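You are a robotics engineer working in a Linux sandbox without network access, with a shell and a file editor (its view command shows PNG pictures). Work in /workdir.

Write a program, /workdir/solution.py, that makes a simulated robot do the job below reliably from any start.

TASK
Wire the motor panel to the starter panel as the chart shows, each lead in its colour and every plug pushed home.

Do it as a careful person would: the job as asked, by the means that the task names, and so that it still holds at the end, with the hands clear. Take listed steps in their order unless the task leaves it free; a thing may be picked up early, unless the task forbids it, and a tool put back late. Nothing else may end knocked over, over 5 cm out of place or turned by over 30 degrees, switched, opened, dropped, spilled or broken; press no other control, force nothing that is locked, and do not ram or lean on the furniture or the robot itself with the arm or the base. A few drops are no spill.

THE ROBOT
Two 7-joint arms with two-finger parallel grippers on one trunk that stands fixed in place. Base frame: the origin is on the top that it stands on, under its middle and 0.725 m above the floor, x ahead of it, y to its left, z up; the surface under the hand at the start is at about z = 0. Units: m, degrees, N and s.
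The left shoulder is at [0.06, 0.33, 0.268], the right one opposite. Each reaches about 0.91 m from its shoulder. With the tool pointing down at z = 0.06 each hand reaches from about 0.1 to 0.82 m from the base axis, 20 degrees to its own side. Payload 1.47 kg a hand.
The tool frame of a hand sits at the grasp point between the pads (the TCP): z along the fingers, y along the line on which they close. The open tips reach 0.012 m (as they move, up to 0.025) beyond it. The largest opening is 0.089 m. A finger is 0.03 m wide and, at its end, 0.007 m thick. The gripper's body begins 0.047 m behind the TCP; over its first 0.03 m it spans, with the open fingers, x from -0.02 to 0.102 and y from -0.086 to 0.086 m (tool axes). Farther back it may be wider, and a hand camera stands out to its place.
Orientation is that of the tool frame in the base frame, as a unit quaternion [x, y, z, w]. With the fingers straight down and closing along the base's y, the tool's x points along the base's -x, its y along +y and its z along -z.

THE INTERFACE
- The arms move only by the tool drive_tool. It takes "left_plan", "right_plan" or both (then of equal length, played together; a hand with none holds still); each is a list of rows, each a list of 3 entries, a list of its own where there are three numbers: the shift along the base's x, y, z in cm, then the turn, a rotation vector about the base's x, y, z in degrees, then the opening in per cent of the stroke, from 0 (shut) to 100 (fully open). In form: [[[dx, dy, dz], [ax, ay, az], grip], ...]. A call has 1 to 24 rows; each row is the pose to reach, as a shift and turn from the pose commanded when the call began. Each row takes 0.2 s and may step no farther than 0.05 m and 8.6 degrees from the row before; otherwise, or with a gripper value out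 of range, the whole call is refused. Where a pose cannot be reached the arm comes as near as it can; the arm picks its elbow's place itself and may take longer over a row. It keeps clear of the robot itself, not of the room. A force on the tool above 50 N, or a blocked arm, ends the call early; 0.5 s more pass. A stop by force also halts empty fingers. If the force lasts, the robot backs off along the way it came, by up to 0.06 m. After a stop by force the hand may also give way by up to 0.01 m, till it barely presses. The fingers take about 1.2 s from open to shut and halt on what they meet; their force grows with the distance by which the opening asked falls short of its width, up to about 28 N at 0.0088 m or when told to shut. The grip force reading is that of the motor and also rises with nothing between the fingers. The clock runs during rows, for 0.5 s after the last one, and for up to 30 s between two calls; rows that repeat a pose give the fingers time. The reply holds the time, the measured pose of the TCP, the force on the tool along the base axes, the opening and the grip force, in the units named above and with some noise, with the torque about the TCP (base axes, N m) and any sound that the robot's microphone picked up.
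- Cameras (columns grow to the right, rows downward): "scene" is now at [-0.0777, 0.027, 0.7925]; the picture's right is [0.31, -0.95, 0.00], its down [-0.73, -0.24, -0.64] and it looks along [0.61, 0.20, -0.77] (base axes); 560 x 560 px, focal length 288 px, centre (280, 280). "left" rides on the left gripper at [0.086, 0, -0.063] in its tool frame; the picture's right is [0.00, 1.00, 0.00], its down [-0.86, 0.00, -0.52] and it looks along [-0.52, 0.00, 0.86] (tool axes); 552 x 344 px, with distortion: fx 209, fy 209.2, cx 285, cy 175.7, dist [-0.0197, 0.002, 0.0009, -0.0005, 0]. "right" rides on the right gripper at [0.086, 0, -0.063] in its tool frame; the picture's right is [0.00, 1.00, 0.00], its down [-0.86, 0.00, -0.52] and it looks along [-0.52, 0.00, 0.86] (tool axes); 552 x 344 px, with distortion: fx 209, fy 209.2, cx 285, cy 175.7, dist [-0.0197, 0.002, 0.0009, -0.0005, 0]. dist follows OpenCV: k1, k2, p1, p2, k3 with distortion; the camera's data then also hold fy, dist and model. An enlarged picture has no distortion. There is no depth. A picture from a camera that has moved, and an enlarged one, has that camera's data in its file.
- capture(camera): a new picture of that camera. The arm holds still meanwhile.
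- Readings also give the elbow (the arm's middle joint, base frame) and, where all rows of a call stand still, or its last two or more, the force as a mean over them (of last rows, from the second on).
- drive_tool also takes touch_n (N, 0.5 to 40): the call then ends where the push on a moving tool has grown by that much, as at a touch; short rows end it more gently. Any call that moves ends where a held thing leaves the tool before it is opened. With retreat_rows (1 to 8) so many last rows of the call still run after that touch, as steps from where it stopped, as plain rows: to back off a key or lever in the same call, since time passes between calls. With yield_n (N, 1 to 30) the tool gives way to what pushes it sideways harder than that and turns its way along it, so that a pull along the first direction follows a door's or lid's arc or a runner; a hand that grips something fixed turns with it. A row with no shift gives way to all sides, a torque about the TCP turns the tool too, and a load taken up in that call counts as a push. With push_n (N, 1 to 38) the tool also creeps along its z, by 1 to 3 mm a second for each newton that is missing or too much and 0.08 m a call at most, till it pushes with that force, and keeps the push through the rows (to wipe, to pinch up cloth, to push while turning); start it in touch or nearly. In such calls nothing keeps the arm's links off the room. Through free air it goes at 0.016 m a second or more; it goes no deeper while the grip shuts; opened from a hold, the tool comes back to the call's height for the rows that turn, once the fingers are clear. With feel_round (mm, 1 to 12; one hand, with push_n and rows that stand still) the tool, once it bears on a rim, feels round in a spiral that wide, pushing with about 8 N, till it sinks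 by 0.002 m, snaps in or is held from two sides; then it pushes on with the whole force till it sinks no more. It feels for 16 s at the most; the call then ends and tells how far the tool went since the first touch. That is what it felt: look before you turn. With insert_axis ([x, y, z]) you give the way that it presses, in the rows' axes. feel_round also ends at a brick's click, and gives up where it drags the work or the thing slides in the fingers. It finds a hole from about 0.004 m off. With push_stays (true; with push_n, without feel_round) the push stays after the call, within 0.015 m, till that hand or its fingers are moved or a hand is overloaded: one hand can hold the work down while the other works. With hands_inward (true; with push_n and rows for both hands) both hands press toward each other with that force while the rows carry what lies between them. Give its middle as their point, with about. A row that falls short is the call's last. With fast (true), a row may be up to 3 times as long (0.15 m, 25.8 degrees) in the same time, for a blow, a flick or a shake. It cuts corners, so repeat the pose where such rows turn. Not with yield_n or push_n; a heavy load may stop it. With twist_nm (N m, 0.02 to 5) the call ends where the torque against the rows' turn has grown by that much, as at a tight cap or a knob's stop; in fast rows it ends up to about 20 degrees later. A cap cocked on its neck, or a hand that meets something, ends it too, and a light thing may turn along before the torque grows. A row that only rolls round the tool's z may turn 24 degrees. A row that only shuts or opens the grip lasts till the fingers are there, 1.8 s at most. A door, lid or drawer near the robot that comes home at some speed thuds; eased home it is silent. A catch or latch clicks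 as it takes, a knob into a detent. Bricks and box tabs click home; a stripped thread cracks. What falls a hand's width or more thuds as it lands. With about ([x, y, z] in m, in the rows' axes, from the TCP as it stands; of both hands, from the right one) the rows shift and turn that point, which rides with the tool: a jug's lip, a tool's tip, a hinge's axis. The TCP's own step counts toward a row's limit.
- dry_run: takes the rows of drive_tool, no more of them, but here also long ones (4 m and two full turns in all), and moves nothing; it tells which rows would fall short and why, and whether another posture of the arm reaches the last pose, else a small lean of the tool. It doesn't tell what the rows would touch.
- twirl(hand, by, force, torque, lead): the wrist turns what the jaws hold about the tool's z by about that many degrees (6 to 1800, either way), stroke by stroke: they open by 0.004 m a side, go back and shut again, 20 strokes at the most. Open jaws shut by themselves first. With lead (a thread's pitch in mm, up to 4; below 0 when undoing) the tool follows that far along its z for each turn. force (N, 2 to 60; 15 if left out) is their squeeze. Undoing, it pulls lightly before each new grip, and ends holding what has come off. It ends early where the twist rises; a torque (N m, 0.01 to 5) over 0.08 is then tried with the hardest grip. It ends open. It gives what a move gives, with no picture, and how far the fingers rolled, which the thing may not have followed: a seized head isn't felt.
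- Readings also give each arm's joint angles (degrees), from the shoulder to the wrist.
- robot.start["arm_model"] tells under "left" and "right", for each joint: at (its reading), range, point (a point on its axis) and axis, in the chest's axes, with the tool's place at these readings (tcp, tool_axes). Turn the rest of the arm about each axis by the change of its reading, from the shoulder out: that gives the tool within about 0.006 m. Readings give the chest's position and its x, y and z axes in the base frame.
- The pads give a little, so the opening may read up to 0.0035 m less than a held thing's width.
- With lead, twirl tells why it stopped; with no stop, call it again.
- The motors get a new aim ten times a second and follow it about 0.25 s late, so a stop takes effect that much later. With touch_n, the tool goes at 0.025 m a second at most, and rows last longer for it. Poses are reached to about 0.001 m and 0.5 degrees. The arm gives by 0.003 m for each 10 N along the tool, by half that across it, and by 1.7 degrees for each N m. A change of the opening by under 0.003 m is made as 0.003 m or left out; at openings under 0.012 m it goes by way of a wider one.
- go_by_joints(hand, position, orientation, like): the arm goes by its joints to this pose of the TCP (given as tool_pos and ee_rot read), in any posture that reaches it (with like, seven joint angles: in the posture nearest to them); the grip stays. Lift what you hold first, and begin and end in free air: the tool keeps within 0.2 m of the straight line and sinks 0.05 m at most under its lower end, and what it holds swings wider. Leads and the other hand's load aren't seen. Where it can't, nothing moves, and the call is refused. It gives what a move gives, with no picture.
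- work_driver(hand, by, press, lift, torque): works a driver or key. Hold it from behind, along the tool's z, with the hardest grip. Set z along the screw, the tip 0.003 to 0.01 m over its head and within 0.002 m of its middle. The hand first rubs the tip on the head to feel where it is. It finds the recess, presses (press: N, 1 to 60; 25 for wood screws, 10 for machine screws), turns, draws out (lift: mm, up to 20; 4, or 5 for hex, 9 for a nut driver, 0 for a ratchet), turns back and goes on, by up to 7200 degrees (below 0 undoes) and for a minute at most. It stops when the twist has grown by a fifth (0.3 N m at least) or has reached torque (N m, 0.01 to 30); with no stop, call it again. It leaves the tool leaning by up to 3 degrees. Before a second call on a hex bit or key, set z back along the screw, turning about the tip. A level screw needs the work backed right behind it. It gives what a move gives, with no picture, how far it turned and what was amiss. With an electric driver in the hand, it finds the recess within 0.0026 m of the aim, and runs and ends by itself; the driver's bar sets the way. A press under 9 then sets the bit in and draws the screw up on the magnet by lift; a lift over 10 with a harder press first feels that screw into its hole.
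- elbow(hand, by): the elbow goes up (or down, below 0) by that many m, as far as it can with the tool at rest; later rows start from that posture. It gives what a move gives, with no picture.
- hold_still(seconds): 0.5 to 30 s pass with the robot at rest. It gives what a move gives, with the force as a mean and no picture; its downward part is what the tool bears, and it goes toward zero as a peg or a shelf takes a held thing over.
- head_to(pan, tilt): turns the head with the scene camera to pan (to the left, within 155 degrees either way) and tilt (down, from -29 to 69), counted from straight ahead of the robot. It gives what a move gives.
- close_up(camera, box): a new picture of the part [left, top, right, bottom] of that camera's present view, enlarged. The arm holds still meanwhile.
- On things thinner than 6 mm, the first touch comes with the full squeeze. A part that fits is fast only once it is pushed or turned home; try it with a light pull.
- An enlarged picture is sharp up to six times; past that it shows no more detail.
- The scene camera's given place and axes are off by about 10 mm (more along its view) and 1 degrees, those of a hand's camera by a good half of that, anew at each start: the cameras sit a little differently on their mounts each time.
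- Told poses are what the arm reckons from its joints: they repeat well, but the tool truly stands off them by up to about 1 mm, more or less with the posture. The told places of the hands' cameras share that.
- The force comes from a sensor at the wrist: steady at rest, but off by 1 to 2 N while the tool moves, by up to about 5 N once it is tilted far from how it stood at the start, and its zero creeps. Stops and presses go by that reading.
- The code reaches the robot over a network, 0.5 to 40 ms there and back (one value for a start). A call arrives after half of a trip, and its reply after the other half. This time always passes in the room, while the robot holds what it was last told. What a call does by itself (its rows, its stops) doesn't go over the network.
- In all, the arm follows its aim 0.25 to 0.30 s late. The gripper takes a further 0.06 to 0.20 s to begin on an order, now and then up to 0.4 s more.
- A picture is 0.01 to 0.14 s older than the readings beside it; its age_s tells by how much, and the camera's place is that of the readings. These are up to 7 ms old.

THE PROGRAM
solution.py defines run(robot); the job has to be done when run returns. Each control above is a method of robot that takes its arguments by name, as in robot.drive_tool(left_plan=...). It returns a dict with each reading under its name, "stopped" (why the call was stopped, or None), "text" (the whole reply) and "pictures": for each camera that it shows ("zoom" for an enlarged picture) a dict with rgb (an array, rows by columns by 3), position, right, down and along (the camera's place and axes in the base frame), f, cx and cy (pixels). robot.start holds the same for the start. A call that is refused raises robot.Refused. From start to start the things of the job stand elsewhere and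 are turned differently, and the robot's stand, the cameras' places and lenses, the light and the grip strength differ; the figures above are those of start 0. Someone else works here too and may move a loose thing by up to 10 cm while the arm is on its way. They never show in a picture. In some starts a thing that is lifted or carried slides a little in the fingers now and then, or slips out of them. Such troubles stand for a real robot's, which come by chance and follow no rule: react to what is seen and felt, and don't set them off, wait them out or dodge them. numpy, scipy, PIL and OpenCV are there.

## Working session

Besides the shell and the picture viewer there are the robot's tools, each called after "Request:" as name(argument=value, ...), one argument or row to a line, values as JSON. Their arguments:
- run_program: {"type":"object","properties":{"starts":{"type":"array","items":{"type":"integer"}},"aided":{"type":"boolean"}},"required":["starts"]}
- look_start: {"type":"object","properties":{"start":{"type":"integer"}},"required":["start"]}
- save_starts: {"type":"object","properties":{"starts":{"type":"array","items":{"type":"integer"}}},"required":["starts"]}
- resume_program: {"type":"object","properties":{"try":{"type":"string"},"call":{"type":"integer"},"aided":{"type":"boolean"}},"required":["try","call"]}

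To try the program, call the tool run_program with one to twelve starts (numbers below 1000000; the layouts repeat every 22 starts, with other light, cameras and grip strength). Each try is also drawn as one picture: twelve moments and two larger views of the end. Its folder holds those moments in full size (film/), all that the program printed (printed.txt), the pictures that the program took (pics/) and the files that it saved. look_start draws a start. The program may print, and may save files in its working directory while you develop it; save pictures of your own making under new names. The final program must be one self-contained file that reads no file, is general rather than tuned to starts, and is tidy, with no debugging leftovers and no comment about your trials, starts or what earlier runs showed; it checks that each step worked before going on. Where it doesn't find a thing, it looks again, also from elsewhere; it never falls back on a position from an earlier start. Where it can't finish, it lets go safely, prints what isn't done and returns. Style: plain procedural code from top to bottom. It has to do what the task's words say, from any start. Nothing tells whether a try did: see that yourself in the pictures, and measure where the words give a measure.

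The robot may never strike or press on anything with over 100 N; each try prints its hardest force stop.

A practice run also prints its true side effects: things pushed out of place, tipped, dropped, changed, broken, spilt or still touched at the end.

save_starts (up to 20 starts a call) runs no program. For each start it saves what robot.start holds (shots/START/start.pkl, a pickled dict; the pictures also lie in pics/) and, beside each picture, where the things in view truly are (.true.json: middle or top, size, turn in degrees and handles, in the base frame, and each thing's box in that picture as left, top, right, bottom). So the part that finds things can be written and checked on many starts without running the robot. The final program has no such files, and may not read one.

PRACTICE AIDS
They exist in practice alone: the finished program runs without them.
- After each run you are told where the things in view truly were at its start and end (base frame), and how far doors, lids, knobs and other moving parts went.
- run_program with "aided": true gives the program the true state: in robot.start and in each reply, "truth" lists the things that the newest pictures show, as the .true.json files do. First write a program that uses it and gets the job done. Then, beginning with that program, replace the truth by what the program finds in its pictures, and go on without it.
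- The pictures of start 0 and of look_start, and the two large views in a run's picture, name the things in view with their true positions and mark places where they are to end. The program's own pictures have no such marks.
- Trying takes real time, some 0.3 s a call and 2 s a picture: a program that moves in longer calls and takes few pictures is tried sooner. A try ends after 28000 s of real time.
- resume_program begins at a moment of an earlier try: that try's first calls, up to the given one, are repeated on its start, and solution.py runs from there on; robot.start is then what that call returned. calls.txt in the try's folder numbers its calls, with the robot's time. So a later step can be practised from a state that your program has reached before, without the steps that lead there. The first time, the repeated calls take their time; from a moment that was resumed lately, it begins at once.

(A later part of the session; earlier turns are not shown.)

Request:
run_program(
  starts=[28,31,37,38,39,43,33,41,29,35,26,44],
)

```text
start 28: the program ran to its end; ended at 1411 s after 704 calls; force stops 0; side effects: sd grey a on the floor; sd grey b on the floor; picture: runs/025_start28/film.png
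truly, at the start (base frame, m): brown test lead middle [0.503, 0.298, 0.003]; brown plug middle [0.514, 0.175, 0.006], turned 175.0 degrees; brown plug middle [0.465, 0.182, 0.006], turned 170.0 degrees; black test lead middle [0.734, 0.312, 0.005]; black plug middle [0.815, 0.224, 0.006], turned -148.0 degrees; black plug middle [0.78, 0.197, 0.006], turned -153.0 degrees; grey test lead middle [0.259, 0.347, 0.003]; grey plug middle [0.311, 0.225, 0.006], turned -165.0 degrees; grey plug middle [0.255, 0.235, 0.006], turned -161.0 degrees; red test lead middle [0.702, 0.298, 0.004]; red plug middle [0.723, 0.165, 0.006], turned -180.0 degrees; red plug middle [0.661, 0.194, 0.006], turned -179.0 degrees; yellow test lead middle [0.209, 0.271, 0.003]; yellow plug middle [0.206, 0.151, 0.006], turned 163.0 degrees; yellow plug middle [0.15, 0.16, 0.006], turned 161.0 degrees; blue test lead middle [0.59, 0.279, 0.003]
truly, at the end (base frame, m): brown test lead middle [0.599, 0.181, 0.038]; brown plug middle [0.47, 0.088, 0.05], turned 0.0 degrees; brown plug middle [0.734, 0.088, 0.05], turned -180.0 degrees; black test lead middle [0.566, 0.182, 0.041]; black plug middle [0.436, 0.088, 0.05], turned 0.0 degrees; black plug middle [0.7, 0.088, 0.05], turned -180.0 degrees; red test lead middle [0.483, 0.169, 0.035]; red plug middle [0.334, 0.088, 0.05], turned 0.0 degrees; red plug middle [0.632, 0.088, 0.05], turned -180.0 degrees; yellow test lead middle [0.448, 0.17, 0.046]; yellow plug middle [0.3, 0.088, 0.05], turned 0.0 degrees; yellow plug middle [0.598, 0.088, 0.05], turned -180.0 degrees; blue test lead middle [0.461, 0.19, 0.031]; blue plug middle [0.368, 0.088, 0.05], turned 25.0 degrees; blue plug middle [0.564, 0.088, 0.05], turned -180.0 degrees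; green test lead middle [0.399, 0.18, 0.025]
Not wired: grey.
seated 12 1410.7

start 31: the program ran to its end; ended at 1248 s after 643 calls; force stops 0; side effects: none; picture: runs/025_start31/film.png
truly, at the start (base frame, m): brown test lead middle [0.481, 0.322, 0.003]; brown plug middle [0.52, 0.201, 0.006], turned -167.0 degrees; brown plug middle [0.473, 0.206, 0.006], turned -171.0 degrees; black test lead middle [0.822, 0.324, 0.003]; black plug middle [0.804, 0.202, 0.006], turned 159.0 degrees; black plug middle [0.752, 0.222, 0.006], turned 159.0 degrees; grey test lead middle [0.297, 0.326, 0.003]; grey plug middle [0.342, 0.211, 0.006], turned -172.0 degrees; grey plug middle [0.286, 0.203, 0.006], turned -172.0 degrees; red test lead middle [0.681, 0.259, 0.003]; red plug middle [0.726, 0.144, 0.006], turned -172.0 degrees; red plug middle [0.67, 0.137, 0.006], turned -172.0 degrees; yellow test lead middle [0.093, 0.116, 0.003]; yellow plug middle [0.176, 0.026, 0.006], turned -151.0 degrees; yellow plug middle [0.127, -0.002, 0.006], turned -151.0 degrees; blue test lead middle [0.589, 0.293, 0.003]
truly, at the end (base frame, m): brown test lead middle [0.594, 0.176, 0.037]; brown plug middle [0.47, 0.088, 0.05], turned 0.0 degrees; brown plug middle [0.734, 0.088, 0.05], turned -180.0 degrees; black test lead middle [0.565, 0.175, 0.036]; black plug middle [0.436, 0.088, 0.05], turned -96.0 degrees; black plug middle [0.7, 0.088, 0.05], turned -180.0 degrees; grey test lead middle [0.538, 0.185, 0.037]; grey plug middle [0.666, 0.088, 0.05], turned -180.0 degrees; grey plug middle [0.402, 0.088, 0.05], turned 180.0 degrees; red test lead middle [0.482, 0.17, 0.041]; red plug middle [0.334, 0.088, 0.05], turned 0.0 degrees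; red plug middle [0.632, 0.088, 0.05], turned -180.0 degrees; yellow test lead middle [0.448, 0.169, 0.036]; yellow plug middle [0.3, 0.088, 0.05], turned 29.0 degrees; yellow plug middle [0.598, 0.088, 0.05], turned -180.0 degrees; blue test lead middle [0.462, 0.189, 0.028]
All seven leads are wired.
seated 14 1247.6

start 37: the program ran to its end; ended at 1299 s after 638 calls; force stops 0; side effects: none; picture: runs/025_start37/film.png
truly, at the start (base frame, m): brown test lead middle [0.496, 0.273, 0.003]; brown plug middle [0.534, 0.156, 0.006], turned -175.0 degrees; brown plug middle [0.478, 0.151, 0.006], turned -175.0 degrees; black test lead middle [0.773, 0.286, 0.003]; black plug middle [0.828, 0.177, 0.006], turned -166.0 degrees; black plug middle [0.774, 0.163, 0.006], turned -166.0 degrees; grey test lead middle [0.345, 0.247, 0.003]; grey plug middle [0.324, 0.126, 0.006], turned 157.0 degrees; grey plug middle [0.273, 0.148, 0.006], turned 157.0 degrees; red test lead middle [0.653, 0.308, 0.004]; red plug middle [0.718, 0.2, 0.006], turned -159.0 degrees; red plug middle [0.668, 0.19, 0.006], turned -160.0 degrees; yellow test lead middle [0.117, 0.189, 0.003]; yellow plug middle [0.206, 0.105, 0.006], turned -147.0 degrees; yellow plug middle [0.159, 0.074, 0.006], turned -147.0 degrees; blue test lead middle [0.592, 0.279, 0.004]
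truly, at the end (base frame, m): brown test lead middle [0.597, 0.175, 0.023]; brown plug middle [0.47, 0.088, 0.05], turned 0.0 degrees; brown plug middle [0.734, 0.088, 0.05], turned -180.0 degrees; black test lead middle [0.569, 0.182, 0.027]; black plug middle [0.7, 0.088, 0.05], turned -180.0 degrees; black plug middle [0.436, 0.088, 0.05], turned 180.0 degrees; grey test lead middle [0.533, 0.182, 0.026]; grey plug middle [0.666, 0.088, 0.05], turned -180.0 degrees; grey plug middle [0.402, 0.088, 0.05], turned 180.0 degrees; red test lead middle [0.483, 0.172, 0.032]; red plug middle [0.632, 0.088, 0.05], turned -180.0 degrees; red plug middle [0.334, 0.088, 0.05], turned 180.0 degrees; yellow test lead middle [0.448, 0.162, 0.028]; yellow plug middle [0.3, 0.088, 0.05], turned 137.0 degrees; yellow plug middle [0.598, 0.088, 0.05], turned -180.0 degrees; blue test lead middle [0.461, 0.193, 0.029]
All seven leads are wired.
seated 14 1299.3

start 38: the program ran to its end; ended at 1374 s after 660 calls; force stops 0; side effects: sd black a on the floor; sd black b on the floor; picture: runs/025_start38/film.png
truly, at the start (base frame, m): brown test lead middle [0.495, 0.312, 0.003]; brown plug middle [0.519, 0.191, 0.006], turned 178.0 degrees; brown plug middle [0.463, 0.193, 0.006], turned 178.0 degrees; black test lead middle [0.859, 0.235, 0.003]; black plug middle [0.839, 0.114, 0.006], turned 158.0 degrees; black plug middle [0.787, 0.135, 0.006], turned 158.0 degrees; grey test lead middle [0.354, 0.326, 0.004]; grey plug middle [0.305, 0.227, 0.006], turned 136.0 degrees; grey plug middle [0.27, 0.227, 0.006], turned 148.0 degrees; red test lead middle [0.703, 0.277, 0.003]; red plug middle [0.717, 0.155, 0.006], turned 173.0 degrees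; red plug middle [0.661, 0.162, 0.006], turned 173.0 degrees; yellow test lead middle [0.172, 0.159, 0.003]; yellow plug middle [0.175, 0.036, 0.006], turned 168.0 degrees; yellow plug middle [0.12, 0.047, 0.006], turned 168.0 degrees; blue test lead middle [0.595, 0.301, 0.003]
truly, at the end (base frame, m): brown test lead middle [0.595, 0.171, 0.026]; brown plug middle [0.47, 0.088, 0.05], turned 0.0 degrees; black plug middle [0.538, 0.401, -0.719], turned 46.0 degrees; black plug middle [0.593, 0.562, -0.719], turned 80.0 degrees; grey test lead middle [0.537, 0.182, 0.026]; grey plug middle [0.666, 0.088, 0.05], turned -180.0 degrees; grey plug middle [0.402, 0.088, 0.05], turned 180.0 degrees; red test lead middle [0.482, 0.17, 0.04]; red plug middle [0.334, 0.088, 0.05], turned 0.0 degrees; red plug middle [0.632, 0.088, 0.05], turned -180.0 degrees; yellow test lead middle [0.449, 0.163, 0.028]; yellow plug middle [0.3, 0.088, 0.05], turned 86.0 degrees; yellow plug middle [0.598, 0.088, 0.05], turned -180.0 degrees; blue test lead middle [0.467, 0.179, 0.036]; blue plug middle [0.368, 0.088, 0.05], turned 180.0 degrees; blue plug middle [0.564, 0.088, 0.05], turned -180.0 degrees
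Not wired: black.
seated 12 1373.5

start 39: the program ran to its end; ended at 1319 s after 644 calls; force stops 0; side effects: sd black a on the floor; sd black b on the floor; picture: runs/025_start39/film.png
truly, at the start (base frame, m): brown test lead middle [0.485, 0.328, 0.003]; brown plug middle [0.527, 0.207, 0.006], turned -166.0 degrees; brown plug middle [0.479, 0.213, 0.006], turned -167.0 degrees; black test lead middle [0.841, 0.221, 0.003]; black plug middle [0.871, 0.102, 0.006], turned -179.0 degrees; black plug middle [0.815, 0.101, 0.006], turned -179.0 degrees; grey test lead middle [0.319, 0.287, 0.003]; grey plug middle [0.34, 0.165, 0.006], turned 176.0 degrees; grey plug middle [0.284, 0.169, 0.006], turned 176.0 degrees; red test lead middle [0.743, 0.251, 0.003]; red plug middle [0.778, 0.134, 0.006], turned -177.0 degrees; red plug middle [0.722, 0.13, 0.006], turned -177.0 degrees; yellow test lead middle [0.125, 0.133, 0.003]; yellow plug middle [0.183, 0.025, 0.006], turned -165.0 degrees; yellow plug middle [0.129, 0.01, 0.006], turned -165.0 degrees; blue test lead middle [0.623, 0.28, 0.003]
truly, at the end (base frame, m): brown test lead middle [0.596, 0.171, 0.028]; brown plug middle [0.47, 0.088, 0.05], turned 0.0 degrees; black test lead middle [0.508, 0.355, -0.721]; black plug middle [0.471, 0.501, -0.719], turned 6.0 degrees; black plug middle [0.462, 0.213, -0.718], turned 161.0 degrees; grey test lead middle [0.538, 0.181, 0.024]; grey plug middle [0.666, 0.088, 0.05], turned -180.0 degrees; grey plug middle [0.402, 0.088, 0.05], turned 180.0 degrees; red test lead middle [0.483, 0.169, 0.04]; red plug middle [0.334, 0.088, 0.05], turned 0.0 degrees; red plug middle [0.632, 0.088, 0.05], turned -180.0 degrees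; yellow test lead middle [0.449, 0.167, 0.033]; yellow plug middle [0.3, 0.089, 0.05], turned -165.0 degrees; yellow plug middle [0.598, 0.088, 0.05], turned -180.0 degrees; blue test lead middle [0.462, 0.191, 0.032]; blue plug middle [0.368, 0.088, 0.05], turned 142.0 degrees
Not wired: black.
seated 12 1319.2

start 43: the program ran to its end; ended at 981 s after 508 calls; force stops 0; side effects: sd yellow a on the floor; sd yellow b on the floor; picture: runs/025_start43/film.png
truly, at the start (base frame, m): brown test lead middle [0.502, 0.247, 0.003]; brown plug middle [0.531, 0.128, 0.006], turned -180.0 degrees; brown plug middle [0.475, 0.127, 0.006], turned -180.0 degrees; black test lead middle [0.799, 0.294, 0.003]; black plug middle [0.826, 0.174, 0.006], turned 179.0 degrees; black plug middle [0.77, 0.175, 0.006], turned 179.0 degrees; grey test lead middle [0.288, 0.286, 0.003]; grey plug middle [0.325, 0.169, 0.006], turned -176.0 degrees; grey plug middle [0.269, 0.165, 0.006], turned -176.0 degrees; red test lead middle [0.689, 0.251, 0.003]; red plug middle [0.721, 0.132, 0.006], turned -178.0 degrees; red plug middle [0.665, 0.131, 0.006], turned -178.0 degrees; yellow test lead middle [0.21, 0.319, 0.003]; yellow plug middle [0.227, 0.197, 0.006], turned 174.0 degrees; yellow plug middle [0.171, 0.202, 0.006], turned 174.0 degrees; blue test lead middle [0.607, 0.28, 0.003]
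truly, at the end (base frame, m): brown test lead middle [0.597, 0.171, 0.027]; brown plug middle [0.47, 0.088, 0.05], turned 176.0 degrees; brown plug middle [0.734, 0.088, 0.05], turned -180.0 degrees; black test lead middle [0.565, 0.181, 0.044]; black plug middle [0.436, 0.088, 0.05], turned 0.0 degrees; grey test lead middle [0.539, 0.182, 0.026]; grey plug middle [0.666, 0.088, 0.05], turned -180.0 degrees; grey plug middle [0.402, 0.088, 0.05], turned 179.0 degrees; red test lead middle [0.483, 0.17, 0.036]; red plug middle [0.334, 0.088, 0.05], turned -1.0 degrees; red plug middle [0.632, 0.088, 0.05], turned -180.0 degrees; blue test lead middle [0.462, 0.191, 0.032]; blue plug middle [0.368, 0.088, 0.05], turned 156.0 degrees; blue plug middle [0.564, 0.088, 0.05], turned -180.0 degrees; green test lead middle [0.399, 0.181, 0.025]; green plug middle [0.53, 0.088, 0.05], turned -180.0 degrees
Not wired: yellow.
seated 12 981.5

start 33: the program ran to its end; ended at 1859 s after 891 calls; force stops 1, the hardest at 50 N; side effects: none; picture: runs/025_start33/film.png
truly, at the start (base frame, m): brown test lead middle [0.497, 0.322, 0.004]; brown plug middle [0.524, 0.199, 0.006], turned 179.0 degrees; brown plug middle [0.459, 0.205, 0.006], turned 178.0 degrees; black test lead middle [0.769, 0.273, 0.003]; black plug middle [0.825, 0.164, 0.006], turned -166.0 degrees; black plug middle [0.77, 0.15, 0.006], turned -166.0 degrees; grey test lead middle [0.255, 0.309, 0.003]; grey plug middle [0.337, 0.217, 0.006], turned -151.0 degrees; grey plug middle [0.288, 0.19, 0.006], turned -151.0 degrees; red test lead middle [0.69, 0.274, 0.004]; red plug middle [0.726, 0.15, 0.006], turned -173.0 degrees; red plug middle [0.667, 0.159,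 0.006], turned -173.0 degrees; yellow test lead middle [0.122, 0.18, 0.003]; yellow plug middle [0.177, 0.07, 0.006], turned -167.0 degrees; yellow plug middle [0.122, 0.057, 0.006], turned -167.0 degrees; blue test lead middle [0.619, 0.271, 0.004]
truly, at the end (base frame, m): brown test lead middle [0.598, 0.17, 0.026]; brown plug middle [0.47, 0.088, 0.05], turned 16.0 degrees; brown plug middle [0.734, 0.088, 0.05], turned -180.0 degrees; black test lead middle [0.565, 0.181, 0.041]; black plug middle [0.436, 0.088, 0.05], turned 0.0 degrees; black plug middle [0.7, 0.088, 0.05], turned -180.0 degrees; grey test lead middle [0.539, 0.182, 0.027]; grey plug middle [0.666, 0.088, 0.05], turned -180.0 degrees; grey plug middle [0.402, 0.088, 0.05], turned 179.0 degrees; red test lead middle [0.581, 0.252, 0.02]; red plug middle [0.41, 0.308, 0.006], turned -98.0 degrees; red plug middle [0.632, 0.088, 0.05], turned 68.0 degrees; yellow test lead middle [0.45, 0.172, 0.033]; yellow plug middle [0.598, 0.088, 0.05], turned -179.0 degrees; yellow plug middle [0.3, 0.088, 0.05], turned 180.0 degrees; blue test lead middle [0.46, 0.194, 0.033]
Not wired: red.
seated 13 1859.2

start 41: the program ran to its end; ended at 1035 s after 532 calls; force stops 0; side effects: sd black a on the floor; sd black b on the floor; picture: runs/025_start41/film.png
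truly, at the start (base frame, m): brown test lead middle [0.5, 0.259, 0.003]; brown plug middle [0.537, 0.14, 0.006], turned -174.0 degrees; brown plug middle [0.481, 0.138, 0.006], turned -180.0 degrees; black test lead middle [0.741, 0.18, 0.003]; black plug middle [0.832, 0.098, 0.006], turned -145.0 degrees; black plug middle [0.787, 0.066, 0.006], turned -145.0 degrees; grey test lead middle [0.325, 0.293, 0.003]; grey plug middle [0.326, 0.169, 0.006], turned 167.0 degrees; grey plug middle [0.271, 0.182, 0.006], turned 167.0 degrees; red test lead middle [0.694, 0.291, 0.005]; red plug middle [0.747, 0.177, 0.007], turned -168.0 degrees; red plug middle [0.695, 0.173, 0.008], turned -162.0 degrees; yellow test lead middle [0.223, 0.385, 0.0]; yellow plug middle [0.233, 0.263, 0.006], turned 172.0 degrees; yellow plug middle [0.178, 0.271, 0.006], turned 172.0 degrees; blue test lead middle [0.637, 0.279, 0.004]
truly, at the end (base frame, m): brown test lead middle [0.6, 0.177, 0.028]; brown plug middle [0.47, 0.088, 0.05], turned 118.0 degrees; brown plug middle [0.734, 0.088, 0.05], turned -179.0 degrees; black test lead middle [0.626, 0.642, -0.72]; black plug middle [0.633, 0.51, -0.719], turned 27.0 degrees; black plug middle [0.774, 0.619, -0.719], turned 79.0 degrees; grey test lead middle [0.535, 0.181, 0.024]; grey plug middle [0.666, 0.088, 0.05], turned -180.0 degrees; grey plug middle [0.402, 0.088, 0.05], turned 180.0 degrees; red test lead middle [0.482, 0.173, 0.034]; red plug middle [0.632, 0.088, 0.05], turned -179.0 degrees; red plug middle [0.334, 0.088, 0.05], turned 180.0 degrees; yellow test lead middle [0.449, 0.168, 0.034]; yellow plug middle [0.3, 0.088, 0.05], turned 0.0 degrees; yellow plug middle [0.598, 0.088, 0.05], turned -180.0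 degrees; blue test lead middle [0.461, 0.191, 0.033]
Not wired: black.
seated 12 1035.3

start 29: the program ran to its end; ended at 1872 s after 862 calls; force stops 0; side effects: sd black a on the floor; sd black b on the floor; sd yellow a on the floor; sd yellow b on the floor; picture: runs/025_start29/film.png
truly, at the start (base frame, m): brown test lead middle [0.494, 0.273, 0.003]; brown plug middle [0.516, 0.151, 0.006], turned 177.0 degrees; brown plug middle [0.46, 0.154, 0.006], turned 177.0 degrees; black test lead middle [0.836, 0.216, 0.003]; black plug middle [0.867, 0.097, 0.006], turned -178.0 degrees; black plug middle [0.811, 0.095, 0.006], turned -178.0 degrees; grey test lead middle [0.288, 0.281, 0.005]; grey plug middle [0.336, 0.166, 0.006], turned -171.0 degrees; grey plug middle [0.284, 0.16, 0.006], turned -168.0 degrees; red test lead middle [0.695, 0.267, 0.003]; red plug middle [0.726, 0.148, 0.006], turned -178.0 degrees; red plug middle [0.67, 0.147, 0.006], turned -178.0 degrees; yellow test lead middle [0.212, 0.223, 0.004]; yellow plug middle [0.19, 0.103, 0.006], turned 159.0 degrees; yellow plug middle [0.14, 0.124, 0.006], turned 157.0 degrees; blue test lead middle [0.591, 0.297, 0.003]
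truly, at the end (base frame, m): brown test lead middle [0.596, 0.176, 0.039]; brown plug middle [0.47, 0.088, 0.05], turned 0.0 degrees; brown plug middle [0.734, 0.088, 0.05], turned -180.0 degrees; black test lead middle [0.494, 0.526, -0.721]; black plug middle [0.411, 0.374, -0.719], turned -20.0 degrees; black plug middle [0.668, 0.534, -0.717], turned 81.0 degrees; grey test lead middle [0.539, 0.185, 0.039]; grey plug middle [0.666, 0.088, 0.05], turned -180.0 degrees; grey plug middle [0.402, 0.088, 0.05], turned 180.0 degrees; red test lead middle [0.482, 0.169, 0.037]; red plug middle [0.334, 0.088, 0.05], turned 0.0 degrees; red plug middle [0.632, 0.088, 0.05], turned -180.0 degrees; yellow test lead middle [0.654, 0.529, -0.718]; yellow plug middle [0.602, 0.665, -0.719], turned 5.0 degrees; blue test lead middle [0.467, 0.19, 0.031]; blue plug middle [0.368, 0.088, 0.05], turned 95.0 degrees
Not wired: black, yellow.
seated 10 1871.6

start 35: the program ran to its end; ended at 1150 s after 559 calls; force stops 0; side effects: none; picture: runs/025_start35/film.png
truly, at the start (base frame, m): brown test lead middle [0.516, 0.268, 0.003]; brown plug middle [0.537, 0.147, 0.006], turned 177.0 degrees; brown plug middle [0.481, 0.15, 0.006], turned 177.0 degrees; black test lead middle [0.745, 0.276, 0.005]; black plug middle [0.783, 0.158, 0.006], turned -151.0 degrees; grey test lead middle [0.289, 0.259, 0.003]; grey plug middle [0.322, 0.14, 0.006], turned -178.0 degrees; grey plug middle [0.266, 0.138, 0.006], turned -178.0 degrees; red test lead middle [0.712, 0.26, 0.003]; red plug middle [0.734, 0.129, 0.006], turned 178.0 degrees; red plug middle [0.673, 0.154, 0.006], turned -177.0 degrees; yellow test lead middle [0.207, 0.129, 0.003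]; yellow plug middle [0.2, 0.006, 0.006], turned 164.0 degrees; yellow plug middle [0.146, 0.022, 0.006], turned 164.0 degrees; blue test lead middle [0.594, 0.268, 0.003]; blue plug middle [0.63, 0.15, 0.006], turned -176.0 degrees
truly, at the end (base frame, m): brown test lead middle [0.595, 0.174, 0.032]; brown plug middle [0.47, 0.088, 0.05], turned 0.0 degrees; brown plug middle [0.734, 0.088, 0.05], turned -180.0 degrees; black test lead middle [0.565, 0.18, 0.044]; black plug middle [0.436, 0.088, 0.05], turned -64.0 degrees; black plug middle [0.7, 0.088, 0.05], turned -180.0 degrees; grey test lead middle [0.538, 0.183, 0.03]; grey plug middle [0.666, 0.088, 0.05], turned -180.0 degrees; grey plug middle [0.402, 0.088, 0.05], turned 180.0 degrees; red test lead middle [0.483, 0.17, 0.036]; red plug middle [0.334, 0.088, 0.05], turned 0.0 degrees; red plug middle [0.632, 0.088, 0.05], turned -180.0 degrees; yellow test lead middle [0.448, 0.166, 0.032]; yellow plug middle [0.3, 0.088, 0.05], turned 28.0 degrees; yellow plug middle [0.598, 0.088, 0.05], turned -180.0 degrees; blue test lead middle [0.466, 0.194, 0.024]
All seven leads are wired.
seated 14 1150.4

start 26: the program ran to its end; ended at 1654 s after 791 calls; force stops 0; side effects: none; picture: runs/025_start26/film.png
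truly, at the start (base frame, m): brown test lead middle [0.498, 0.303, 0.003]; brown plug middle [0.524, 0.182, 0.006], turned 179.0 degrees; brown plug middle [0.468, 0.183, 0.006], turned 179.0 degrees; black test lead middle [0.795, 0.237, 0.003]; black plug middle [0.853, 0.128, 0.006], turned -165.0 degrees; black plug middle [0.799, 0.114, 0.006], turned -165.0 degrees; grey test lead middle [0.28, 0.334, 0.003]; grey plug middle [0.338, 0.225, 0.006], turned -168.0 degrees; grey plug middle [0.284, 0.212, 0.007], turned -168.0 degrees; red test lead middle [0.691, 0.301, 0.003]; red plug middle [0.714, 0.18, 0.006], turned 177.0 degrees; red plug middle [0.658, 0.183, 0.006], turned 177.0 degrees; yellow test lead middle [0.252, 0.306, 0.004]; yellow plug middle [0.24, 0.184, 0.006], turned 162.0 degrees; yellow plug middle [0.187, 0.202, 0.006], turned 161.0 degrees; blue test lead middle [0.593, 0.253, 0.003]
truly, at the end (base frame, m): brown test lead middle [0.599, 0.178, 0.028]; brown plug middle [0.47, 0.088, 0.05], turned 0.0 degrees; black test lead middle [0.565, 0.18, 0.035]; black plug middle [0.436, 0.088, 0.05], turned 0.0 degrees; black plug middle [0.7, 0.088, 0.05], turned -180.0 degrees; grey test lead middle [0.53, 0.18, 0.04]; grey plug middle [0.402, 0.088, 0.05], turned -81.0 degrees; red test lead middle [0.479, 0.153, 0.031]; red plug middle [0.334, 0.088, 0.05], turned 0.0 degrees; yellow test lead middle [0.451, 0.171, 0.035]; yellow plug middle [0.598, 0.088, 0.05], turned -163.0 degrees; yellow plug middle [0.3, 0.088, 0.05], turned 180.0 degrees; blue test lead middle [0.469, 0.176, 0.029]; blue plug middle [0.368, 0.088, 0.05], turned 180.0 degrees; blue plug middle [0.564, 0.088, 0.05], turned -180.0 degrees; green test lead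 middle [0.403, 0.18, 0.024]
All seven leads are wired.
seated 14 1654.1

start 44: the program ran to its end; ended at 2069 s after 942 calls; force stops 0; side effects: none; picture: runs/025_start44/film.png
truly, at the start (base frame, m): brown test lead middle [0.486, 0.273, 0.003]; brown plug middle [0.526, 0.157, 0.006], turned -175.0 degrees; brown plug middle [0.47, 0.151, 0.006], turned -175.0 degrees; black test lead middle [0.838, 0.237, 0.003]; black plug middle [0.857, 0.116, 0.006], turned -180.0 degrees; black plug middle [0.801, 0.119, 0.006], turned 173.0 degrees; grey test lead middle [0.359, 0.376, 0.001]; grey plug middle [0.385, 0.256, 0.006], turned 179.0 degrees; grey plug middle [0.329, 0.257, 0.006], turned 179.0 degrees; red test lead middle [0.743, 0.262, 0.003]; red plug middle [0.728, 0.14, 0.006], turned 161.0 degrees; red plug middle [0.676, 0.16, 0.006], turned 158.0 degrees; yellow test lead middle [0.211, 0.291, 0.003]; yellow plug middle [0.247, 0.173, 0.006], turned -176.0 degrees; yellow plug middle [0.191, 0.169, 0.006], turned -176.0 degrees; blue test lead middle [0.571, 0.306, 0.003]
truly, at the end (base frame, m): brown test lead middle [0.602, 0.176, 0.024]; brown plug middle [0.47, 0.088, 0.05], turned 0.0 degrees; brown plug middle [0.734, 0.088, 0.05], turned -180.0 degrees; black test lead middle [0.564, 0.175, 0.038]; black plug middle [0.436, 0.088, 0.05], turned 55.0 degrees; black plug middle [0.7, 0.088, 0.05], turned -180.0 degrees; grey test lead middle [0.576, 0.196, 0.037]; grey plug middle [0.543, 0.103, 0.064], turned 64.0 degrees; grey plug middle [0.666, 0.088, 0.05], turned 179.0 degrees; red test lead middle [0.48, 0.171, 0.036]; red plug middle [0.334, 0.088, 0.05], turned -1.0 degrees; red plug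 middle [0.632, 0.088, 0.05], turned -180.0 degrees; yellow test lead middle [0.453, 0.164, 0.034]; yellow plug middle [0.598, 0.088, 0.05], turned 180.0 degrees; yellow plug middle [0.3, 0.088, 0.05], turned -174.0 degrees; blue test lead middle [0.462, 0.155, 0.035]
Not wired: grey.
seated 13 2068.8
```

```bash
cd /workdir/tmp; cat st.sh; ./st.sh 025 28 38 39 43 41 29
```

```text
#!/bin/bash
cd /workdir; r=$1; shift
for s in "$@"; do python tmp/steps.py ${r}_start$s; done | sed -E 's/ ! proud \[[^]]*\]/ V/g; s/! posture/P/g; s/socket /s/; s/landing /L/; s/,buried / b/; s/colour //; s/([0-9]\.[0-9]{3})[0-9]+/\1/g; s/(\.[0-9]{3})[0-9]+/\1/g; s/! press /p/g; s/! second push/2nd/g; s/! lay/lay/; s/ +/ /g' | cut -c1-200
== 025_start28
1 L29 t37 green,.412,.18 ,20,s7,L.35 ,.299 lay 15 1 [-0.02 0.07] f S
2 L62 t112 green,.388,.277,-84,s0 f S
3 L102 t154 blue,.577,.158,4,s8,L.375,.299 lay 15 -1 [0.02 0.07] f S
4 L135 t227 blue,.384,.276,-97,s3 f S
5 L173 t268 red,.662,.191,2,s10,L.393,.299 lay 15 -1 [0.02 0.07] f S
6 L208 t340 red,.395,.288,-84,s2 f S
7 L242 t380 point .509,.374,pose -94.499,0,carry False,brown,origin .466,.18 ,place .466,.287 t
8 L267 t413 brown,.446,.291,10,s13,L.525,.299 lay 15 -1 [0.02 0.07] f S P 60.1 |sv5
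9 L319 t512 un 13,brown,s13,L.545,.299,missed by .05 POP lay 15 0 [0.02 0.1 ] f S
10 L363 t593 un 13,brown,s13,L.505,.299,missed by -.160 POP lay 15 0 [0.02 0.07] f S
11 L397 t664 brown,.508,.321,-88,s6 f S
12 L430 t705 point .686,.366,pose -58.249,0,carry True,black,origin .792,.201,place .701,.287 t
13 L456 t747 black,.706,.307,29,s12,L.481,.299 lay 15 -1 [0.02 0.07] f S
14 L492 t819 black,.502,.318,-88,s5 f ! no hole f ! no hole ! not inserted t
15 L535 t885 black,.499,.316,-92,s5 f S P -90.2
16 L571 t933 point .259,.421,pose -10.5,10,carry True,grey,origin .312,.223,place .662,.287 THUD |sv5
17 L596 t982 point .213,.349,pose -10.5,20,carry True,yellow,origin .208,.153,place .585,.287 t P -95.6 |sv5
18 L620 t1031 yellow,.536,.317,-40,s9,L.409,.299 lay 15 1 [-0.02 0.07] THUD SLIP ! not inserted P -66.5 |sv5
19 L654 t1080 yellow,.505,.302,-23,s9,L.429,.299 lay 15 -1 [0.02 0.07] f S P -101.3 |sv5
20 L702 t1180 un 9,yellow,s9,L.449,.299,missed by .05 POP lay 15 0 [0.02 0.1 ] f S |sv5
21 L743 t1272 un 9,yellow,s9,L.409,.299,missed by -.046 POP lay 15 0 [0.02 0.072] f S
22 L776 t1341 yellow,.427,.349,-102,s1 f S |sv5 |sv5
== 025_start38
1 L29 t34 brown,.464,.191,-2,s13,L.495,.3 lay 15 -1 [0.02 0.07] f S
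2 L65 t114 brown,.506,.279,-80,s6 f S
3 L103 t154 yellow,.122,.045,-11,s9,L.469,.3 lay 15 -1 [0.02 0.07] f ! by neck S
4 L152 t248 yellow,.48 ,.279,-105,s1 f S
5 L189 t290 grey,.307,.227,-44,s11,L.487,.3 lay 15 1 [-0.02 0.07] f S
6 L225 t366 grey,.528,.282,-87,s4 f S
7 L259 t406 point .336,.32 ,pose -82.5,0,carry False,green,origin .426,.138,place .426,.288 t
8 L284 t440 green,.349,.311,-4,s7,L.331,.3 lay 15 -1 [0.02 0.07] f S |sv5
9 L332 t544 un 7,green,s7,L.351,.3,missed by .05 POP lay 15 0 [0.02 0.1 ] f S
10 L362 t614 green,.363,.281,-98,s0 f S
11 L397 t655 point .589,.378,pose -81.5,0,carry False,blue,origin .574,.178,place .574,.288 t
12 L421 t688 blue,.556,.288,4,s8,L.375,.3 lay 15 1 [-0.02 0.07] f S
13 L465 t767 un 8,blue,s8,L.395,.3,missed by -.055 POP lay 15 0 [-0.02 0.04] f S |sv5
14 L510 t862 un 8,blue,s8,L.415,.3,missed by .05 POP lay 15 0 [-0.02 0.07] f S |sv5
15 L564 t970 un 8,blue,s8,L.435,.3,missed by -.061 POP lay 15 0 [-0.02 0.04] f S
16 L594 t1040 blue,.489,.325,-143,s3 f S
17 L624 t1083 point .698,.355,pose -99.25,0,carry False,red,origin .662,.161,place .662,.288 t
18 L646 t1116 red,.616,.298,3,s10,L.453,.3 lay 15 -1 [0.02 0.07] f S
19 L686 t1191 un 10,red,s10,L.433,.3,missed by -.034 POP lay 15 0 [0.02 0.049] f S
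20 L719 t1264 red,.439,.318,-87,s2 f S
21 L748 t1303 point .888,.307,pose -116.249,-35,carry True,black,origin .789,.135,place .701,.288 t THUD THUD |sv5 |sv5
== 025_start39
1 L29 t37 brown,.479,.213,13,s13,L.514,.3 lay 15 -1 [0.02 0.07] f S
2 L64 t114 brown,.515,.314,-88,s6 f S
3 L103 t153 grey,.34 ,.164,-3,s11,L.485,.3 lay 15 1 [-0.02 0.07] f S
4 L139 t228 grey,.477,.264,-81,s4 f S
5 L175 t266 point .404,.338,pose -9.5,0,carry False,green,origin .374,.14 ,place .374,.288 t
6 L203 t304 green,.444,.306,3,s7,L.329,.3 lay 15 1 [-0.02 0.07] f S P 63.2 P 118.1
7 L255 t398 green,.312,.296,-90,s0 f S
8 L290 t442 yellow,.128,.009,13,s9,L.387,.3 lay 15 -1 [0.02 0.07] f S
9 L324 t514 yellow,.41 ,.306,-109,s1 f S
10 L357 t554 point .635,.358,pose -96.999,0,carry False,blue,origin .572,.168,place .572,.288 t
11 L381 t588 blue,.552,.292,5,s8,L.353,.3 lay 15 1 [-0.02 0.07] f S
12 L417 t659 blue,.406,.306,-113,s3 f S
13 L448 t698 point .733,.329,pose -83.75,0,carry False,red,origin .721,.13 ,place .699,.288 t
14 L470 t730 red,.657,.291,9,s10,L.421,.3 lay 15 -1 [0.02 0.07] f S
15 L514 t811 un 10,red,s10,L.441,.3,missed by -.041 POP lay 15 0 [0.02 0.045] f S |sv5
16 L558 t912 un 10,red,s10,L.461,.3,missed by .05 POP lay 15 0 [0.02 0.075] f S P -65.7 |sv5
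17 L611 t1022 un 10,red,s10,L.421,.3,missed by -.036 POP lay 15 0 [0.02 0.053] f S
18 L645 t1099 red,.426,.334,-93,s2 f S
19 L676 t1142 point .837,.299,pose -89.5,-20,carry True,black,origin .814,.1,place .699,.288 t
20 L697 t1182 black,.675,.29 ,9,s12,L.529,.3 lay 15 -1 [0.02 0.07] t ! not inserted
21 L732 t1254 point .714,.287,pose -106.249,0,carry False,black,origin .529,.238,place .529,.288 t THUD |sv5 |sv5
== 025_start43
1 L29 t34 brown,.475,.126,0,s13,L.505,.299 lay 15 -1 [0.02 0.07] f S
2 L65 t112 brown,.541,.326,-109,s6 f ! by neck S
3 L122 t180 green,.422,.15 ,-3,s7,L.37 ,.299 lay 15 1 [-0.02 0.07] f S
4 L156 t253 green,.413,.288,-87,s0 f S
5 L192 t293 point .284,.364,pose -91.0,5,carry False,grey,origin .325,.168,place .334,.287 t
6 L219 t330 grey,.351,.282,-10,s11,L.456,.299 lay 15 1 [-0.02 0.07] f S P 140.5
7 L271 t421 grey,.5,.289,-92,s4 f S
8 L308 t467 point .61 ,.357,pose -87.749,0,carry False,blue,origin .571,.161,place .571,.287 t
9 L334 t501 blue,.557,.289,7,s8,L.354,.299 lay 15 -1 [0.02 0.07] f S
10 L368 t571 blue,.365,.289,-102,s3 f S P -104.6
11 L405 t617 point .684,.327,pose -91.25,0,carry False,red,origin .666,.13 ,place .666,.287 t
12 L429 t649 red,.619,.295,0,s10,L.422,.299 lay 15 -1 [0.02 0.07] f S
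13 L467 t724 red,.437,.334,-94,s2 f S
14 L499 t766 point .788,.373,pose -9.5,-10,carry True,black,origin .77 ,.175,place .7,.287 t
15 L522 t806 black,.667,.289,3,s12,L.48 ,.299 lay 15 -1 [0.02 0.07] f S
16 L558 t879 black,.501,.343,-98,s5 f S
17 L589 t920 point .212,.394,pose -97.999,20,carry True,yellow,origin .226,.196,place .662,.287 t THUD P -105.5 |sv5 |sv5
== 025_start41
1 L29 t38 brown,.48 ,.138,0,s13,L.524,.299 lay 15 -1 [0.02 0.07] f S
2 L66 t116 brown,.537,.282,-93,s6 f S
3 L105 t156 grey,.325,.169,-13,s11,L.486,.299 lay 15 1 [-0.02 0.07] f S
4 L141 t231 grey,.505,.273,-84,s4 f S
5 L179 t275 green,.388,.187,3,s7,L.33 ,.299 lay 15 -1 [0.02 0.07] f S
6 L215 t350 green,.368,.207,-85,s0 f S
7 L250 t388 point .227,.455,pose -89.0,10,carry True,yellow,origin .233,.262,place .449,.287
8 L278 t431 yellow,.449,.29 ,4,s9,L.388,.299 lay 15 -1 [0.02 0.07] f S P 124.6
9 L328 t521 un 9,yellow,s9,L.408,.299,missed by -.088 POP lay 15 0 [0.02 0.04] f S
10 L361 t594 yellow,.426,.376,-110,s1 f S
11 L394 t634 point .686,.366,pose -106.0,0,carry False,red,origin .695,.175,place .695,.287 t
12 L418 t669 red,.747,.309,3,s10,L.432,.299 t lay 15 1 [-0.02 0.07] f S
13 L463 t751 red,.447,.246,-67,s2 f ! by neck S
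14 L511 t817 point .658,.376,pose -96.249,0,carry False,blue,origin .596,.186,place .596,.287 t
15 L533 t847 blue,.581,.289,9,s8,L.354,.299 lay 15 1 [-0.02 0.07] f S
16 L571 t921 blue,.403,.28 ,-103,s3 f S P -71.5
17 L604 t965 point .732,.336,pose -75.0,0,carry True,black,origin .811,.154,place .7,.287 t THUD |sv5 |sv5
== 025_start29
1 L29 t37 green,.375,.137,2,s7,L.37 ,.299 lay 15 -1 [0.02 0.07] f S
2 L65 t116 green,.375,.269,-94,s0 f S
3 L104 t156 blue,.57 ,.175,3,s8,L.394,.299 lay 15 -1 [0.02 0.07] f S
4 L139 t231 blue,.418,.314,-111,s3 f S
5 L176 t274 red,.671,.146,2,s10,L.392,.299 lay 15 -1 [0.02 0.07] f S |sv5
6 L228 t381 un 10,red,s10,L.412,.299,missed by .05 POP lay 15 0 [0.02 0.1 ] f S
7 L275 t468 un 10,red,s10,L.392,.299,missed by -.065 POP lay 15 0 [0.02 0.07] f S |sv5 |sv5
8 L341 t612 un 10,red,s10,L.412,.299,missed by .05 POP lay 15 0 [0.02 0.1 ] f S |sv5
9 L404 t735 red,.419,.271,-77,s2 f S
10 L440 t784 point .538,.344,pose -9.999,0,carry False,brown,origin .465,.153,place .465,.287 t P -62.8
11 L468 t818 brown,.433,.288,3,s13,L.525,.299 lay 15 -1 [0.02 0.07] f S
12 L512 t897 brown,.508,.301,-84,s6 f S
13 L549 t948 point .832,.293,pose -87.5,-20,carry True,black,origin .813,.093,place .701,.287 t THUD |sv5
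14 L575 t1000 point .28 ,.358,pose -91.0,5,carry False,grey,origin .335,.165,place .335,.287 t |sv5
15 L600 t1051 grey,.35 ,.283,-5,s11,L.457,.299 lay 15 1 [-0.02 0.07] f S |sv5
16 L644 t1148 un 11,grey,s11,L.477,.299,missed by -.055 POP lay 15 0 [-0.02 0.04] f S
17 L674 t1220 grey,.535,.334,-100,s4 f S |sv5
18 L705 t1272 point .38,.33,pose -222.0,0,carry True,yellow,origin .227,.217,place .334,.287 t P -64.4 |sv5 |sv5
19 L742 t1358 yellow,.355,.275,0,s9,L.428,.299 NOTSEEN |sv5
20 L756 t1384 point .329,.461,pose -179.0,0,carry True,yellow,origin .354,.275,place .662,.287 P -60.8 |sv5 |sv5
21 L788 t1456 point .33 ,.462,pose -6.0,0,carry True,yellow,origin .354,.277,place .662,.287 P 71.5 |sv5 |sv5
22 L819 t1518 yellow,.355,.277,0,s9,L.428,.299 NOTSEEN |sv5 |sv5
23 L842 t1572 point .331,.462,pose -2.5,0,carry True,yellow,origin .355,.276,place .662,.287 |sv5 |sv5
24 L870 t1636 point .331,.463,pose -4.75,0,carry True,yellow,origin .354,.277,place .662,.287 P 67.8 |sv5 |sv5
25 L901 t1698 yellow,.354,.277,-2,s9,L.428,.299 t |sv5 |sv5
26 L934 t1761 yellow,.38 ,.292,20,s9,L.428,.299 t SLIP |sv5
27 L958 t1798 point .326,.424,pose 41.25,0,carry True,yellow,origin .377,.325,place .662,.287 THUD |sv5 |sv5
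```

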